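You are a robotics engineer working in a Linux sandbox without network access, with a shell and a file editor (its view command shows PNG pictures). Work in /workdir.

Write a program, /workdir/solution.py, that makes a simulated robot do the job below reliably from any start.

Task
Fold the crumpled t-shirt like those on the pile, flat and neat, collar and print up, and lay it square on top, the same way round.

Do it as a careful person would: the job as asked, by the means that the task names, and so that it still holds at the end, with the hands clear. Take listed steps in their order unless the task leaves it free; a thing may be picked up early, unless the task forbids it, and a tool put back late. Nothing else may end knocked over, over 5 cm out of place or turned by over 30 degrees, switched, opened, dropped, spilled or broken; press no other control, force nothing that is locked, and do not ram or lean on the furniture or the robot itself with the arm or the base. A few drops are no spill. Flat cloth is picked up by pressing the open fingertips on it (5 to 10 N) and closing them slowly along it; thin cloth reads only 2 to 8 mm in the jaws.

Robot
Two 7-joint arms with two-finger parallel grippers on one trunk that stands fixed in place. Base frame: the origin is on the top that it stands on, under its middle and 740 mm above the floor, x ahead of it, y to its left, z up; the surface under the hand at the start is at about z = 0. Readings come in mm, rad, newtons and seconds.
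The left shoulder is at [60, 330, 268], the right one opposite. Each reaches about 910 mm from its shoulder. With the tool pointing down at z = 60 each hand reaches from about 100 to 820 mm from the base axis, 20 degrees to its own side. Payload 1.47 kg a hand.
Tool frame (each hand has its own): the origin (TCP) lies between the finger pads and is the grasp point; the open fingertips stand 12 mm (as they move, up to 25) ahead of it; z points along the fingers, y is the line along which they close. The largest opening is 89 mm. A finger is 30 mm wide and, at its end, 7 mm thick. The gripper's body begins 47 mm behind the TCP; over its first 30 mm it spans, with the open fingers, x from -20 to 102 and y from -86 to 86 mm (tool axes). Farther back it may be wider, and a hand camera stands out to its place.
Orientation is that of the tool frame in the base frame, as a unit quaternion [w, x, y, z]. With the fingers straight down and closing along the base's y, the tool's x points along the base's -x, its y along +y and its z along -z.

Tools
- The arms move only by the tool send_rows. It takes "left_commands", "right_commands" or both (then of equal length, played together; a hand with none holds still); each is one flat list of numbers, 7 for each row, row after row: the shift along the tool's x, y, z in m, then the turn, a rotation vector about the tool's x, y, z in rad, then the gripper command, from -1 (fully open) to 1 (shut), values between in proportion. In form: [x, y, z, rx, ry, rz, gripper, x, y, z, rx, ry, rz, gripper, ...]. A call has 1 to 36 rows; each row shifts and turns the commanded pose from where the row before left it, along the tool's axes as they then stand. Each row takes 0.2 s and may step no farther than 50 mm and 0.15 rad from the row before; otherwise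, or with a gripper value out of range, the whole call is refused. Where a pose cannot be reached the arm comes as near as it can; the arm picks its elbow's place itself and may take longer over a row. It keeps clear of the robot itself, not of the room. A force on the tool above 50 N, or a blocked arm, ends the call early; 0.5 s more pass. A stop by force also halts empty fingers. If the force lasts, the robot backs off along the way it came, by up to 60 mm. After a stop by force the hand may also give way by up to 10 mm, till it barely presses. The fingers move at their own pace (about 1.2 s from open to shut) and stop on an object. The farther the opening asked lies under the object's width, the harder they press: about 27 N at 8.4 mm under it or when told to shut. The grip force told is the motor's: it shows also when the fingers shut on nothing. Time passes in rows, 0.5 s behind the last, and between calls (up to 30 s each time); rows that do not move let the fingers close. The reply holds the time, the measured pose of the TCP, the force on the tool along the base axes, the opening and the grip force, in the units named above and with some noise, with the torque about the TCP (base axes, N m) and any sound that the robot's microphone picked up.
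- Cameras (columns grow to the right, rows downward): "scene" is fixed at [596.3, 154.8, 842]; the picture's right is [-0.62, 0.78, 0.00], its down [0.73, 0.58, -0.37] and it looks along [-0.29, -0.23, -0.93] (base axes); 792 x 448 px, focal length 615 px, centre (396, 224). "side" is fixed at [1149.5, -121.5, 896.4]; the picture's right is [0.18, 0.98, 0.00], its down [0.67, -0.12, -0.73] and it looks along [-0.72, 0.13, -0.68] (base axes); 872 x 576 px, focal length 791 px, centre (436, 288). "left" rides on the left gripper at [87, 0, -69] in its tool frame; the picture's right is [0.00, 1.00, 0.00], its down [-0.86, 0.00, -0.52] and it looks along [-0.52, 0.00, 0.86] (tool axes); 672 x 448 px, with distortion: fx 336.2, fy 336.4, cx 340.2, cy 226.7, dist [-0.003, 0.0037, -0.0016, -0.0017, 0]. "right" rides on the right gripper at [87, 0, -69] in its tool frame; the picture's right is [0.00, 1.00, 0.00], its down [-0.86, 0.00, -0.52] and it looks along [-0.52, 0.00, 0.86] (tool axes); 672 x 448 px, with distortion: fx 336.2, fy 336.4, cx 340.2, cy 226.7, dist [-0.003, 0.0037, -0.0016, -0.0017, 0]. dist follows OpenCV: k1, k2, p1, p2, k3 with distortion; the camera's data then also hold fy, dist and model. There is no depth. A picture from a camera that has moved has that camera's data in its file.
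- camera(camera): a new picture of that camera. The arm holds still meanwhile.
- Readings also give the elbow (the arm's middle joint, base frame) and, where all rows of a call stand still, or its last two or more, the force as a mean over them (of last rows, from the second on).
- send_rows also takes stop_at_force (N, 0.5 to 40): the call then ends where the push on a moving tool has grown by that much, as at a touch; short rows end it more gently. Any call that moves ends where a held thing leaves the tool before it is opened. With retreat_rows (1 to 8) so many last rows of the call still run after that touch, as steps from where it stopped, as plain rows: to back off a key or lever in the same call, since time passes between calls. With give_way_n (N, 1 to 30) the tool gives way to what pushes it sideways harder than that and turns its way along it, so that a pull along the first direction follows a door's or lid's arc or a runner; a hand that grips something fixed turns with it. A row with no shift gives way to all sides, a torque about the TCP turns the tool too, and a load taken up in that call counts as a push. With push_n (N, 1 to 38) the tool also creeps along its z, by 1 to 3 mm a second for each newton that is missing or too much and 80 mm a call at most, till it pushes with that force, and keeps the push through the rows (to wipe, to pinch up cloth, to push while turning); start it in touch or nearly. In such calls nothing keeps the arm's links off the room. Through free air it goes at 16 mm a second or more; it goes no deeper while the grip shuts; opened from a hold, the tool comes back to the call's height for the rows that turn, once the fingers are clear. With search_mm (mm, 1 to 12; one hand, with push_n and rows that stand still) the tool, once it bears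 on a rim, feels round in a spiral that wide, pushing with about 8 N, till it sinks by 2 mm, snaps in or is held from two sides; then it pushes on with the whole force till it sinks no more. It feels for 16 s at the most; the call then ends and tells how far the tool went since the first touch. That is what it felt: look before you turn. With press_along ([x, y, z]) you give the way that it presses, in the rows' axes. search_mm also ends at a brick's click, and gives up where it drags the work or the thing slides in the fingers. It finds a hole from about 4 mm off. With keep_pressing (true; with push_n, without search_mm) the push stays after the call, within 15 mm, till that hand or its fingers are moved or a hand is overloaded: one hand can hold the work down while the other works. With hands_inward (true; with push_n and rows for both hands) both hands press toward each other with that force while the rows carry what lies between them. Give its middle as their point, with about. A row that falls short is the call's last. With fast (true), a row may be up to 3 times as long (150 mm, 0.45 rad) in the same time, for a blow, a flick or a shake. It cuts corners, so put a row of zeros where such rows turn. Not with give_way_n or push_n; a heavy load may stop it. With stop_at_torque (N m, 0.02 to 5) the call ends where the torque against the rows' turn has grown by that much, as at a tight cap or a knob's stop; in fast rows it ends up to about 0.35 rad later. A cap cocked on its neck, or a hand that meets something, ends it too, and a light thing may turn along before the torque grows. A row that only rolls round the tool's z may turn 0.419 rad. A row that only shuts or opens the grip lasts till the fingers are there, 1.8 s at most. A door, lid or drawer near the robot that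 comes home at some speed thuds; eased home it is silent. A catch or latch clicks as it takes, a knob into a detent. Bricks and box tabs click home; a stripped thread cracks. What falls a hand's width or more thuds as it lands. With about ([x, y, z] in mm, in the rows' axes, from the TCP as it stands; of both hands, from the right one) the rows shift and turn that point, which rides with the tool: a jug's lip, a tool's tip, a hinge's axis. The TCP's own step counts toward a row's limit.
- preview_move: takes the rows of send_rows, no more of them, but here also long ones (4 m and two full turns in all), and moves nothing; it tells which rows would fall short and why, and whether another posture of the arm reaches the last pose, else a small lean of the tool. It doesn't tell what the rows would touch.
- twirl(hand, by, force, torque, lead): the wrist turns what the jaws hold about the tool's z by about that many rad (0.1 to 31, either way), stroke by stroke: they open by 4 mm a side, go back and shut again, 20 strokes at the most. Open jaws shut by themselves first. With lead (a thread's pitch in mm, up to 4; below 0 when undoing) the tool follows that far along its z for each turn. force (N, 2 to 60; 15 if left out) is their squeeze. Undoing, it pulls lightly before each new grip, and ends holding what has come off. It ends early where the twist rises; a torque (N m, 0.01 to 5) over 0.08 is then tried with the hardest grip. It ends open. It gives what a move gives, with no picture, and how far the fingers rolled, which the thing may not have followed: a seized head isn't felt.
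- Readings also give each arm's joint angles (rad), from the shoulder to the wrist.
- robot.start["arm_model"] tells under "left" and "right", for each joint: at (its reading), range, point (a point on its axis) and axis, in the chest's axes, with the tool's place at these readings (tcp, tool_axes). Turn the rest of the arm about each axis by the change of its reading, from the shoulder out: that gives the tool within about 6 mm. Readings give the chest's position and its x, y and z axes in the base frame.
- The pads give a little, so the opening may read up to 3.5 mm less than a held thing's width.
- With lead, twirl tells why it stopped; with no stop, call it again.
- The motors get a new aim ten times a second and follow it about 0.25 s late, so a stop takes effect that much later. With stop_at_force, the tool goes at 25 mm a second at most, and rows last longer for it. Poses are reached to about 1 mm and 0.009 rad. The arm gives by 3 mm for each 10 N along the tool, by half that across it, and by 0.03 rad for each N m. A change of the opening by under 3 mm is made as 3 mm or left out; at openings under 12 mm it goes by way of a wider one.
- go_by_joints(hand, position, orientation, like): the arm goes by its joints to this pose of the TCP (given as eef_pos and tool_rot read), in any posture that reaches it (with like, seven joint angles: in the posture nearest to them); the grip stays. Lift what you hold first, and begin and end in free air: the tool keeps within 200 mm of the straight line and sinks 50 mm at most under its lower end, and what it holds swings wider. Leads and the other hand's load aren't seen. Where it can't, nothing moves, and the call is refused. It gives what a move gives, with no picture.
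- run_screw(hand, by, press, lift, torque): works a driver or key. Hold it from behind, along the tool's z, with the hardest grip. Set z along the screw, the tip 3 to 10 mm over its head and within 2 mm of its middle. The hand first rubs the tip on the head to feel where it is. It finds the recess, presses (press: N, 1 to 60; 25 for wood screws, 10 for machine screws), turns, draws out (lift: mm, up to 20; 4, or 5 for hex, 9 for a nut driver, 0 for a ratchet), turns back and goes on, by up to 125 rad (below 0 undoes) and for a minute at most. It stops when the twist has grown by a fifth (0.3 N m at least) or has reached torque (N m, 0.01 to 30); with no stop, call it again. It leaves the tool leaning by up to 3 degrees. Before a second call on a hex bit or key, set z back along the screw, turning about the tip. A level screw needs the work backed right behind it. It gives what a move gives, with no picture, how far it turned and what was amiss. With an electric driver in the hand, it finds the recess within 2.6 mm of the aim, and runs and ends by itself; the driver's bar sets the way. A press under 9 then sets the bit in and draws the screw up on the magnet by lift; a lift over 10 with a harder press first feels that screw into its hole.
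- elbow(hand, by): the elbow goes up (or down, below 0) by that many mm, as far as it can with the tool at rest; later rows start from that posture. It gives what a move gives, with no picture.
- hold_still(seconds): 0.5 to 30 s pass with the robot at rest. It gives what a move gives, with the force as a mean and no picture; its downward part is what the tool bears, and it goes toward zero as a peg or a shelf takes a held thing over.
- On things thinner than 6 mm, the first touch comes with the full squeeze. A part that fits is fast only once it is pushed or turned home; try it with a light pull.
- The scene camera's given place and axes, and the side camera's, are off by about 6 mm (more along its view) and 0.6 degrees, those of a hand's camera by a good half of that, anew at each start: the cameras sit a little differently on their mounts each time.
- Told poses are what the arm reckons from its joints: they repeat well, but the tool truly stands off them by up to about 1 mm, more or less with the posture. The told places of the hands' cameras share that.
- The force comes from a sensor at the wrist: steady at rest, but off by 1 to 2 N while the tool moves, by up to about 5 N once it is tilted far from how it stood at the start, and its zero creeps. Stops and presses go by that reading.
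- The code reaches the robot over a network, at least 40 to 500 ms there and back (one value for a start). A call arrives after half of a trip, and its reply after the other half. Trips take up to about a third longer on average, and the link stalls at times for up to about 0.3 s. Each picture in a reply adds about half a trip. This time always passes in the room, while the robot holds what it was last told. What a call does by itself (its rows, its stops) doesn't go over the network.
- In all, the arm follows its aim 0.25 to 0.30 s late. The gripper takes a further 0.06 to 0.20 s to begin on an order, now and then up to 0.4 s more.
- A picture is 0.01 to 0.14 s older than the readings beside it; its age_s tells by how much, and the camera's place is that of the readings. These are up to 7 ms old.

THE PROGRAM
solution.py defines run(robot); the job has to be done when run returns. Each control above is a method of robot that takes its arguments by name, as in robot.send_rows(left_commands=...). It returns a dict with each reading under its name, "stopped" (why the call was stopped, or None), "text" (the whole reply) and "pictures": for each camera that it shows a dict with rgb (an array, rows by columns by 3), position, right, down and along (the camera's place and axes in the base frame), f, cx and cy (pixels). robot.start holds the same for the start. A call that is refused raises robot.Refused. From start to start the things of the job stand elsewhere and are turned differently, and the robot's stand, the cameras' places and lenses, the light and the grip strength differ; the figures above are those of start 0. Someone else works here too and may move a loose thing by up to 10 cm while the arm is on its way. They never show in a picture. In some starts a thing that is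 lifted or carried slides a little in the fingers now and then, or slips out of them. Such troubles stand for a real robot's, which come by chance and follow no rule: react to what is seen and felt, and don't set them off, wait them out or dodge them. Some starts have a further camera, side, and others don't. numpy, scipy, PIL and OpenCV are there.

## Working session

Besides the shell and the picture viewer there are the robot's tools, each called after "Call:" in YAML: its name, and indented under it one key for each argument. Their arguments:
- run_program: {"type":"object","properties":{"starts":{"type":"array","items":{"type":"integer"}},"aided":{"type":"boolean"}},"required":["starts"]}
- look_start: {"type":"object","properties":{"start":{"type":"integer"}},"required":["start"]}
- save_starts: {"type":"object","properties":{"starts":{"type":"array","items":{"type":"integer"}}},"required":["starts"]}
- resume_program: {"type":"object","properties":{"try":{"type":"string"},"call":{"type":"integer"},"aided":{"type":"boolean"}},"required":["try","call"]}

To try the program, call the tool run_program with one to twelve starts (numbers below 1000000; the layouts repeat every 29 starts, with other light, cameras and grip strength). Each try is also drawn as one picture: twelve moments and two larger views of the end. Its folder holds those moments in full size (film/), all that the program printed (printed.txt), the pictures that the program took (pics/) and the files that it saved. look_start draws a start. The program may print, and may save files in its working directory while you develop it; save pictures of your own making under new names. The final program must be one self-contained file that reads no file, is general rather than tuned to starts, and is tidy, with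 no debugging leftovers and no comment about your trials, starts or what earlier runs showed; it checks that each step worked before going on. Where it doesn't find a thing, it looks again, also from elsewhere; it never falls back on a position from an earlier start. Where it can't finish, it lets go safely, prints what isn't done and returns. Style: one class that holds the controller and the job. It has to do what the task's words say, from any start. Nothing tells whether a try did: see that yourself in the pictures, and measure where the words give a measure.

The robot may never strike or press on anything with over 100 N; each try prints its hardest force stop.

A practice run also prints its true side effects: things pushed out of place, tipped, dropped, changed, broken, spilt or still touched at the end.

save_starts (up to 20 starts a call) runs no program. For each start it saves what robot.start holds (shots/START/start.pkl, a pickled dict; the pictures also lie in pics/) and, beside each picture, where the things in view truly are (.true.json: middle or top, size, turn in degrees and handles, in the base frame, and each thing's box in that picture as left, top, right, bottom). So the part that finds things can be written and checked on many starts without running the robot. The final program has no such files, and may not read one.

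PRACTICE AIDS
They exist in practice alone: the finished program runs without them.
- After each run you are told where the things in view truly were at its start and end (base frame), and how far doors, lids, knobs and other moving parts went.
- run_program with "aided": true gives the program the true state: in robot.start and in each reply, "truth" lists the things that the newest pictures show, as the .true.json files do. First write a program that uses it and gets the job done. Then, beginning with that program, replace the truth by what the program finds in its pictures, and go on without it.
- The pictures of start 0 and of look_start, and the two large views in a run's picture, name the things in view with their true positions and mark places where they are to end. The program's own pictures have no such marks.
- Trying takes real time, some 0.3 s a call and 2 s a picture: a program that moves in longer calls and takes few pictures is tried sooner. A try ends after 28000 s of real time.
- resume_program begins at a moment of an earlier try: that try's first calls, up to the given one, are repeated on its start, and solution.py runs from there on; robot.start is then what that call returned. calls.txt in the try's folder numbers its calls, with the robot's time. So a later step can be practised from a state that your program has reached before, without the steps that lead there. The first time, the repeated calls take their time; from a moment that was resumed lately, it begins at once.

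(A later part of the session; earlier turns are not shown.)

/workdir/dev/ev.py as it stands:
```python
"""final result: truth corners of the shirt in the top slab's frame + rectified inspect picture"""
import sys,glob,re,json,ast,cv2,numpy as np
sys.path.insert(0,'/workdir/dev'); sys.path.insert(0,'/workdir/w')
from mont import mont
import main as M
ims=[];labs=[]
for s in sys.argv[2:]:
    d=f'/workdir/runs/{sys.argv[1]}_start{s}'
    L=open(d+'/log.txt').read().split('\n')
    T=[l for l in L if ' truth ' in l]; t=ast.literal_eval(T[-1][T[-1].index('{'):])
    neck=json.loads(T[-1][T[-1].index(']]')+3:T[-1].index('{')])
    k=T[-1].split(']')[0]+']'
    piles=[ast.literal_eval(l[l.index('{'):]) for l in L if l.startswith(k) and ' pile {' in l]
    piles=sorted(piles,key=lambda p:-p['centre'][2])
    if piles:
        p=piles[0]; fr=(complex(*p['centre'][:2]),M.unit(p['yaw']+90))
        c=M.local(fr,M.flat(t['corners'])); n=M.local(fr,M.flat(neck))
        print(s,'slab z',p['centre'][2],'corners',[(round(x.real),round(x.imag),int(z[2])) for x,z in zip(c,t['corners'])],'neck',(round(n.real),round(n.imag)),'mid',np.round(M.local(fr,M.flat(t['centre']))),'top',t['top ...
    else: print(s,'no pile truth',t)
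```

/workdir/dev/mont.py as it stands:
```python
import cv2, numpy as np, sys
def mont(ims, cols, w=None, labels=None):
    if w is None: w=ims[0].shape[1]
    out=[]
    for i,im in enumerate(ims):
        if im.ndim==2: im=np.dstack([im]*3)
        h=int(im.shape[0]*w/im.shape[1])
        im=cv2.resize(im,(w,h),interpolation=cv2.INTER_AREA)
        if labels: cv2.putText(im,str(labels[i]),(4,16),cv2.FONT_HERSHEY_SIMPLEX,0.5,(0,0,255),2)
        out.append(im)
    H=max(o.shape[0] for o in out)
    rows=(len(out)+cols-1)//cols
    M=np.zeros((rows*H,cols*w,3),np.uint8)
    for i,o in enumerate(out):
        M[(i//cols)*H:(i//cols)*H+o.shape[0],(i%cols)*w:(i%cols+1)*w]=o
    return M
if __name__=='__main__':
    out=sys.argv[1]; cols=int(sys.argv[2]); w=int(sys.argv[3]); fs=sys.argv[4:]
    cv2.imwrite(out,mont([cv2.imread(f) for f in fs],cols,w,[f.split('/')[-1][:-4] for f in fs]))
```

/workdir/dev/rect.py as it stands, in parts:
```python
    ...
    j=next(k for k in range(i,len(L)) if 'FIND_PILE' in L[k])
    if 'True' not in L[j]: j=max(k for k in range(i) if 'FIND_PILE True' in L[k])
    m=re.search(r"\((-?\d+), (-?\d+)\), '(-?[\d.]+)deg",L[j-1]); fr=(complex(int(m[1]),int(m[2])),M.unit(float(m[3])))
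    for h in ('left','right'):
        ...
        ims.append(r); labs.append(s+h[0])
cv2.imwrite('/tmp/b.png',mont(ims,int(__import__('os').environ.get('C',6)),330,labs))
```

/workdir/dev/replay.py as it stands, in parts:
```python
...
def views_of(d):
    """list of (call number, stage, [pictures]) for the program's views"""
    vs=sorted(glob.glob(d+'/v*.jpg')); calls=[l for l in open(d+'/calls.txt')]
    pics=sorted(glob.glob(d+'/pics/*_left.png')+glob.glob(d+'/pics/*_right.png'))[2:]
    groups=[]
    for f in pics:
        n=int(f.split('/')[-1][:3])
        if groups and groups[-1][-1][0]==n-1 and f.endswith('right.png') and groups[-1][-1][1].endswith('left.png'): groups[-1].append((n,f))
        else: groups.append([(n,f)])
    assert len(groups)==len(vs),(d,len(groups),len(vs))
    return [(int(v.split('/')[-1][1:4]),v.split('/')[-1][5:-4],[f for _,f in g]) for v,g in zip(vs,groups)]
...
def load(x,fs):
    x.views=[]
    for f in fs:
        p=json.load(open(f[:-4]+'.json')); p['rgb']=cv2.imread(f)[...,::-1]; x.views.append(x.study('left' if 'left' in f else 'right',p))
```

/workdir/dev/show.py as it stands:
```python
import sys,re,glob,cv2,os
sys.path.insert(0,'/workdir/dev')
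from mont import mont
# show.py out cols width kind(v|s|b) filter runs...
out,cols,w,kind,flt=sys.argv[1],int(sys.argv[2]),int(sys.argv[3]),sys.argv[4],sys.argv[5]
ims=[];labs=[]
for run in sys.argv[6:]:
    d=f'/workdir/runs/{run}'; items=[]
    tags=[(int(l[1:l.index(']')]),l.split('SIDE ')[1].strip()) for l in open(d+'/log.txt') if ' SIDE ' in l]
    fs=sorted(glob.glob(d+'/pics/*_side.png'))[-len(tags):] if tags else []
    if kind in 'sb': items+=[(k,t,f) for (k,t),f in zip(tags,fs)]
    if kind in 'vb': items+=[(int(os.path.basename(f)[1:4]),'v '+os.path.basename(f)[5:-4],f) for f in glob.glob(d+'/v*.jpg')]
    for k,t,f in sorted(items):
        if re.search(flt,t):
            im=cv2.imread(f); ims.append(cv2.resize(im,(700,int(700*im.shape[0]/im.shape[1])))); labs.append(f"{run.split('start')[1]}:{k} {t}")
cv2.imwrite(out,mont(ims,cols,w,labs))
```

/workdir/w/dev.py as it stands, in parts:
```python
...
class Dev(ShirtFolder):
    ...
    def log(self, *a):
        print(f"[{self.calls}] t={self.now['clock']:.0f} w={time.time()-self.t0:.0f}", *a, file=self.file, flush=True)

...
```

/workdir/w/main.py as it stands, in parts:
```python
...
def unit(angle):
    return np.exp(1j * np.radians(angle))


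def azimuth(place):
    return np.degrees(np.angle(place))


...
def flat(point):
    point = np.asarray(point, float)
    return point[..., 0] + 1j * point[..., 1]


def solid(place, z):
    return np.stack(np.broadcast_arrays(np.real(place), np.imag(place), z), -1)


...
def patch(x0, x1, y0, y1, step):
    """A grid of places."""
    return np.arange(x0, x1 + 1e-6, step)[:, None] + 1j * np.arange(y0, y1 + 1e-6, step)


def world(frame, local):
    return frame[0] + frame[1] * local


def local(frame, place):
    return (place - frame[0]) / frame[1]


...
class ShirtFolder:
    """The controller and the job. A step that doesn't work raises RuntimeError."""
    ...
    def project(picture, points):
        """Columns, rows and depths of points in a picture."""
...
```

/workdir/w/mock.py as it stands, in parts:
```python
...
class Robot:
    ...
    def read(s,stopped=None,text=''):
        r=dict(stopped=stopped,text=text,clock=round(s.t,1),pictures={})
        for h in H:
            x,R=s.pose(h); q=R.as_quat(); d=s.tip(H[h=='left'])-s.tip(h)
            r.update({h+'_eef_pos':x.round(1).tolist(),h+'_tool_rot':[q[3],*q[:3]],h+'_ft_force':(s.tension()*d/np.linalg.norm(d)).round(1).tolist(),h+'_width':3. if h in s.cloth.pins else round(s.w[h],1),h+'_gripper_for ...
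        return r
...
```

```bash
cd /workdir; python3 - <<'P'
import glob,cv2,sys,re,json,numpy as np
sys.path.insert(0,'dev'); from replay import *
from mont import mont
ims=[];labs=[]
for s in (49,48,43,56,40,35,55):
    d=f'runs/022_start{s}'; L=open(d+'/log.txt').read().split('\n')
    i=next(k for k,l in enumerate(L) if '===== inspect' in l); j=max(k for k in range(i) if 'FIND_PILE True' in L[k])
    m=re.search(r"\((-?\d+), (-?\d+)\), '(-?[\d.]+)deg",L[j-1]); fr=(complex(int(m[1]),int(m[2])),unit(float(m[3])))
    vs=sorted(glob.glob(d+'/v*.jpg')); 
    try: V=views_of(d)
    except AssertionError:
        pics=sorted(glob.glob(d+'/pics/*_left.png')+glob.glob(d+'/pics/*_right.png')); print('skip',s); continue
    f=[v for v in V if v[1]=='inspect'][0][2][0]; p=json.load(open(f[:-4]+'.json')); im=cv2.imread(f)
    G=world(fr,patch(-220,290,-220,220,1.0))[::-1,::-1]; u,v,_=ShirtFolder.project(p,solid(G,50))
    r=cv2.remap(im,u.astype('f'),v.astype('f'),cv2.INTER_CUBIC); r=np.clip((r/255.)**0.7*255*1.1,0,255).astype('uint8').copy()
    px=lambda a,b:(int(220-b),int(290-a)); cv2.rectangle(r,px(220,140),px(-140,-140),(0,255,0),1)
    ims.append(r); labs.append(str(s))
cv2.imwrite('/tmp/b.png',mont(ims,4,440,labs))
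P
python3 dev/ev.py 022 49 48 43 56 40 35 55; grep -h "SQUARED\|IGNORED" runs/022*/log.txt
```

```text
skip 55
49 no pile truth {'centre': [486.0, 302.0, 53.0], 'corners': [[420.0, 504.0, 49.0], [262.0, 281.0, 46.0], [536.0, 104.0, 62.0], [683.0, 317.0, 73.0]], 'top_z': 92.0, 'lies_open': 0.3}
48 no pile truth {'centre': [464.0, 263.0, 52.0], 'corners': [[423.0, 475.0, 45.0], [247.0, 282.0, 73.0], [504.0, 58.0, 64.0], [661.0, 247.0, 87.0]], 'top_z': 100.0, 'lies_open': 0.28}
43 no pile truth {'centre': [680.0, 300.0, 53.0], 'corners': [[661.0, 510.0, 51.0], [461.0, 322.0, 54.0], [695.0, 95.0, 62.0], [881.0, 261.0, 75.0]], 'top_z': 99.0, 'lies_open': 0.29}
56 no pile truth {'centre': [748.0, 374.0, 53.0], 'corners': [[659.0, 572.0, 39.0], [536.0, 335.0, 60.0], [837.0, 196.0, 67.0], [942.0, 414.0, 89.0]], 'top_z': 105.0, 'lies_open': 0.28}
40 no pile truth {'centre': [566.0, 220.0, 53.0], 'corners': [[452.0, 419.0, 45.0], [338.0, 195.0, 49.0], [618.0, 33.0, 53.0], [781.0, 228.0, 64.0]], 'top_z': 90.0, 'lies_open': 0.29}
35 no pile truth {'centre': [642.0, 298.0, 52.0], 'corners': [[415.0, 334.0, 49.0], [650.0, 96.0, 63.0], [841.0, 292.0, 63.0], [649.0, 511.0, 46.0]], 'top_z': 91.0, 'lies_open': 0.29}
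55 no pile truth {'centre': [426.0, 347.0, 52.0], 'corners': [[253.0, 219.0, 49.0], [575.0, 207.0, 53.0], [587.0, 452.0, 84.0], [275.0, 489.0, 62.0]], 'top_z': 109.0, 'lies_open': 0.27}
[82] t=224 w=2637    SQUARED [[(325, -108), '14.4deg'], -142.0]
[89] t=243 w=2705    SQUARED [[(331, -99), '11.7deg'], -154.5]
[88] t=208 w=2391    SQUARED [[(313, -186), '9.5deg'], -137.9]
[92] t=214 w=2614    SQUARED [[(318, -91), '13.3deg'], -144.6]
[93] t=226 w=2819    SQUARED [[(324, -62), '12.7deg'], -151.2]
[105] t=269 w=3427    SQUARED [[(373, -181), '9.9deg'], -135.5]
[88] t=228 w=2665    SQUARED [[(327, -202), '5.8deg'], -139.9]
```

View /tmp/b.png

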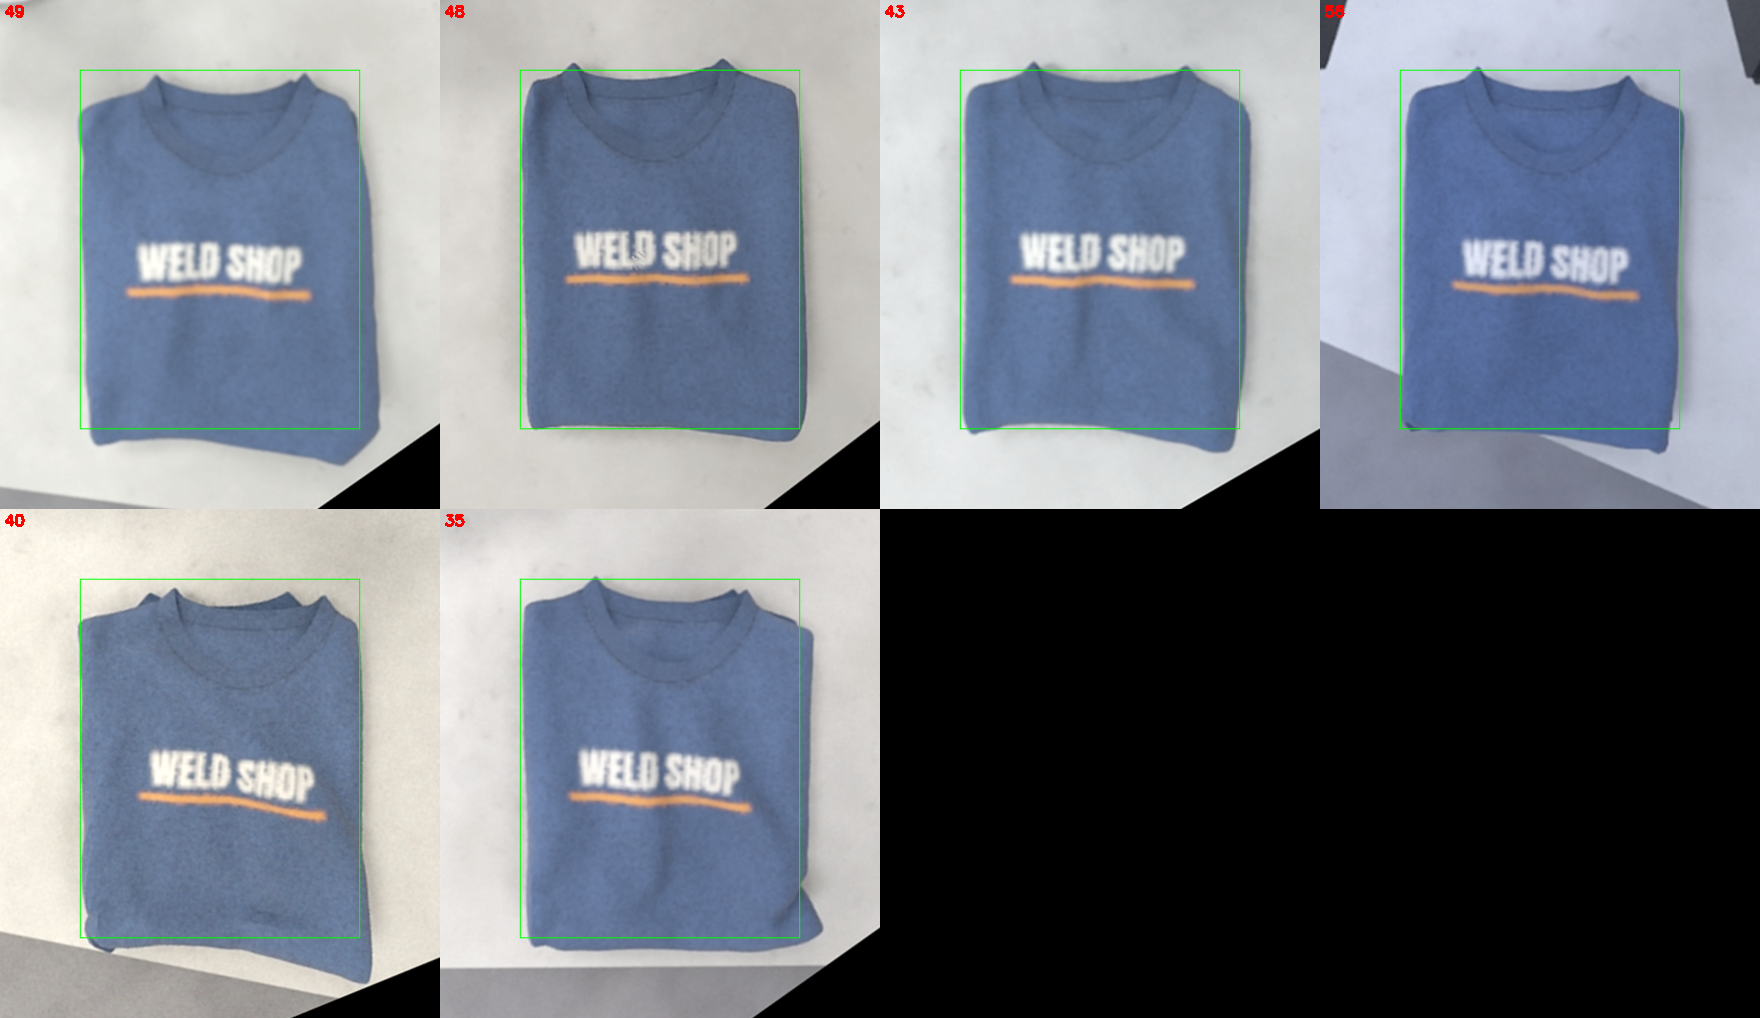

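```bash
cd /workdir; cat dev/ev.py; cat > /tmp/q.py <<'P'
import glob,cv2,sys,re,json,ast,numpy as np
sys.path.insert(0,'/workdir/dev'); from replay import *
from mont import mont
ims=[];labs=[]
for r in sys.argv[1:]:
    b,s=r.split('/'); d=f'/workdir/runs/{b}_start{s}'; L=open(d+'/log.txt').read().split('\n')
    num=lambda l:int(l[1:l.index(']')]) if l.startswith('[') else -1
    i=next(k for k,l in enumerate(L) if '===== inspect' in l)
    pl=[ast.literal_eval(l[l.index('{'):]) for l in L[:i] if '   pile ' in l]
    t=next(l for l in L[i:] if ' truth ' in l); T=ast.literal_eval(t[t.index('{'):])
    j=max(k for k in range(i) if 'FIND_PILE True' in L[k]); m=re.search(r"\((-?\d+), (-?\d+)\), '(-?[\d.]+)deg",L[j-1]); fr=(complex(int(m[1]),int(m[2])),unit(float(m[3])))
    top=[p for p in pl if p['centre'][2]>20]
    if top and abs(complex(*top[-1]['centre'][:2])-world(fr,41))<30: slab=(complex(*top[-1]['centre'][:2]),unit(top[-1].get('yaw',top[-1].get('turn',0))+90))
    else: slab=(world(fr,41),fr[1]); print('(est)',end='')
    C=np.array(T['corners']); c=local(slab,flat(C)); o=np.argsort(np.angle(c)); 
    sq=[l for l in L[:i] if 'SQUARED' in l][-1].split('SQUARED')[1]
    print(r,[(round(c[k].real),round(c[k].imag),round(C[k,2])) for k in o],'top',T['top_z'],sq,[l.split('BORDER')[1] for l in L[:i] if 'BORDER' in l][-1],'slab-vs-print',np.round(local(fr,slab[0])),round(azimuth(slab[1]/fr[1]),1))
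P
grep -h "   pile " runs/022_start49/log.txt | tail -2; python3 /tmp/q.py 022/49 022/48 022/43 022/56 022/40 022/35 022/55 021/12 021/9
```

```text
"""final result: truth corners of the shirt in the top slab's frame + rectified inspect picture"""
import sys,glob,re,json,ast,cv2,numpy as np
sys.path.insert(0,'/workdir/dev'); sys.path.insert(0,'/workdir/w')
from mont import mont
import main as M
ims=[];labs=[]
for s in sys.argv[2:]:
    d=f'/workdir/runs/{sys.argv[1]}_start{s}'
    L=open(d+'/log.txt').read().split('\n')
    T=[l for l in L if ' truth ' in l]; t=ast.literal_eval(T[-1][T[-1].index('{'):])
    neck=json.loads(T[-1][T[-1].index(']]')+3:T[-1].index('{')])
    k=T[-1].split(']')[0]+']'
    piles=[ast.literal_eval(l[l.index('{'):]) for l in L if l.startswith(k) and ' pile {' in l]
    piles=sorted(piles,key=lambda p:-p['centre'][2])
    if piles:
        p=piles[0]; fr=(complex(*p['centre'][:2]),M.unit(p['yaw']+90))
        c=M.local(fr,M.flat(t['corners'])); n=M.local(fr,M.flat(neck))
        print(s,'slab z',p['centre'][2],'corners',[(round(x.real),round(x.imag),int(z[2])) for x,z in zip(c,t['corners'])],'neck',(round(n.real),round(n.imag)),'mid',np.round(M.local(fr,M.flat(t['centre']))),'top',t['top_z'])
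    else: print(s,'no pile truth',t)
[106] t=267 w=3314    pile {'name': 'folded blue t-shirt', 'centre': [461.0, 314.0, 29.0], 'size': [286.0, 372.0, 20.0], 'yaw': 52.0, 'tilt': 0, 'foot_top_z': [20.0, 39.0]}
[107] t=267 w=3316    pile {'name': 'folded blue t-shirt', 'centre': [461.0, 314.0, 29.0], 'size': [286.0, 372.0, 20.0], 'yaw': 52.0, 'tilt': 0, 'foot_top_z': [20.0, 39.0]}
022/49 [(-173, -139, 73), (149, -124, 49), (136, 149, 47), (-188, 119, 62)] top 92.0  [[(324, -62), '12.7deg'], -151.2]  [151.2, '-0.2deg', 1.4] slab-vs-print (39-3j) -0.8
022/48 [(-154, -128, 79), (166, -135, 46), (172, 125, 74), (-166, 126, 64)] top 101.0  [[(318, -91), '13.3deg'], -144.6]  [144.6, '-1.6deg', 1.2] slab-vs-print (30-7j) -0.3
022/43 [(-182, -119, 76), (149, -138, 51), (156, 136, 55), (-170, 130, 63)] top 100.0  [[(313, -186), '9.5deg'], -137.9]  [137.9, '-1.2deg', 2.6] slab-vs-print (37-3j) -0.4
022/56 [(-172, -115, 91), (150, -141, 39), (163, 127, 62), (-168, 127, 67)] top 107.0  [[(327, -202), '5.8deg'], -139.9]  [139.9, '-0.1deg', 2.4] slab-vs-print (32-7j) -0.2
022/40 [(-206, -132, 64), (173, -106, 45), (142, 143, 49), (-180, 121, 53)] top 90.0  [[(331, -99), '11.7deg'], -154.5]  [154.5, '-3.7deg', 4.4] slab-vs-print (30-4j) -0.2
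022/35 [(-159, -147, 63), (132, -147, 47), (154, 145, 49), (-180, 126, 64)] top 91.0  [[(325, -108), '14.4deg'], -142.0]  [142.0, '2.6deg', 1.5] slab-vs-print (40-5j) -0.5
022/55 [(-167, -126, 84), (147, -133, 62), (144, 138, 49), (-179, 120, 53)] top 109.0  [[(373, -181), '9.9deg'], -135.5]  [135.5, '-0.2deg', 1.4] slab-vs-print (38+2j) -0.5
021/12 [(-173, -129, 79), (152, -149, 41), (151, 141, 50), (-182, 117, 62)] top 102.0  [[(329, -97), '13.4deg'], -147.5]  [147.5, '-1.8deg', 1.1] slab-vs-print (41+1j) -0.4
021/9 [(-178, -131, 69), (154, -144, 51), (147, 134, 59), (-176, 128, 62)] top 100.0  [[(317, -188), '7.8deg'], -141.5]  [141.5, '-2.2deg', 5.0] slab-vs-print (35-3j) 0.2
```

```bash
cd /workdir; python3 dev/show.py /tmp/a.png 4 480 v "halve|tuck" 022_start49 022_start48 022_start43 022_start56 022_start40 022_start35; python3 dev/show.py /tmp/c.png 4 480 s "tuck|inspect" 022_start49 022_start48 022_start43 022_start56 022_start40 022_start35
```

```text
(no output)
```

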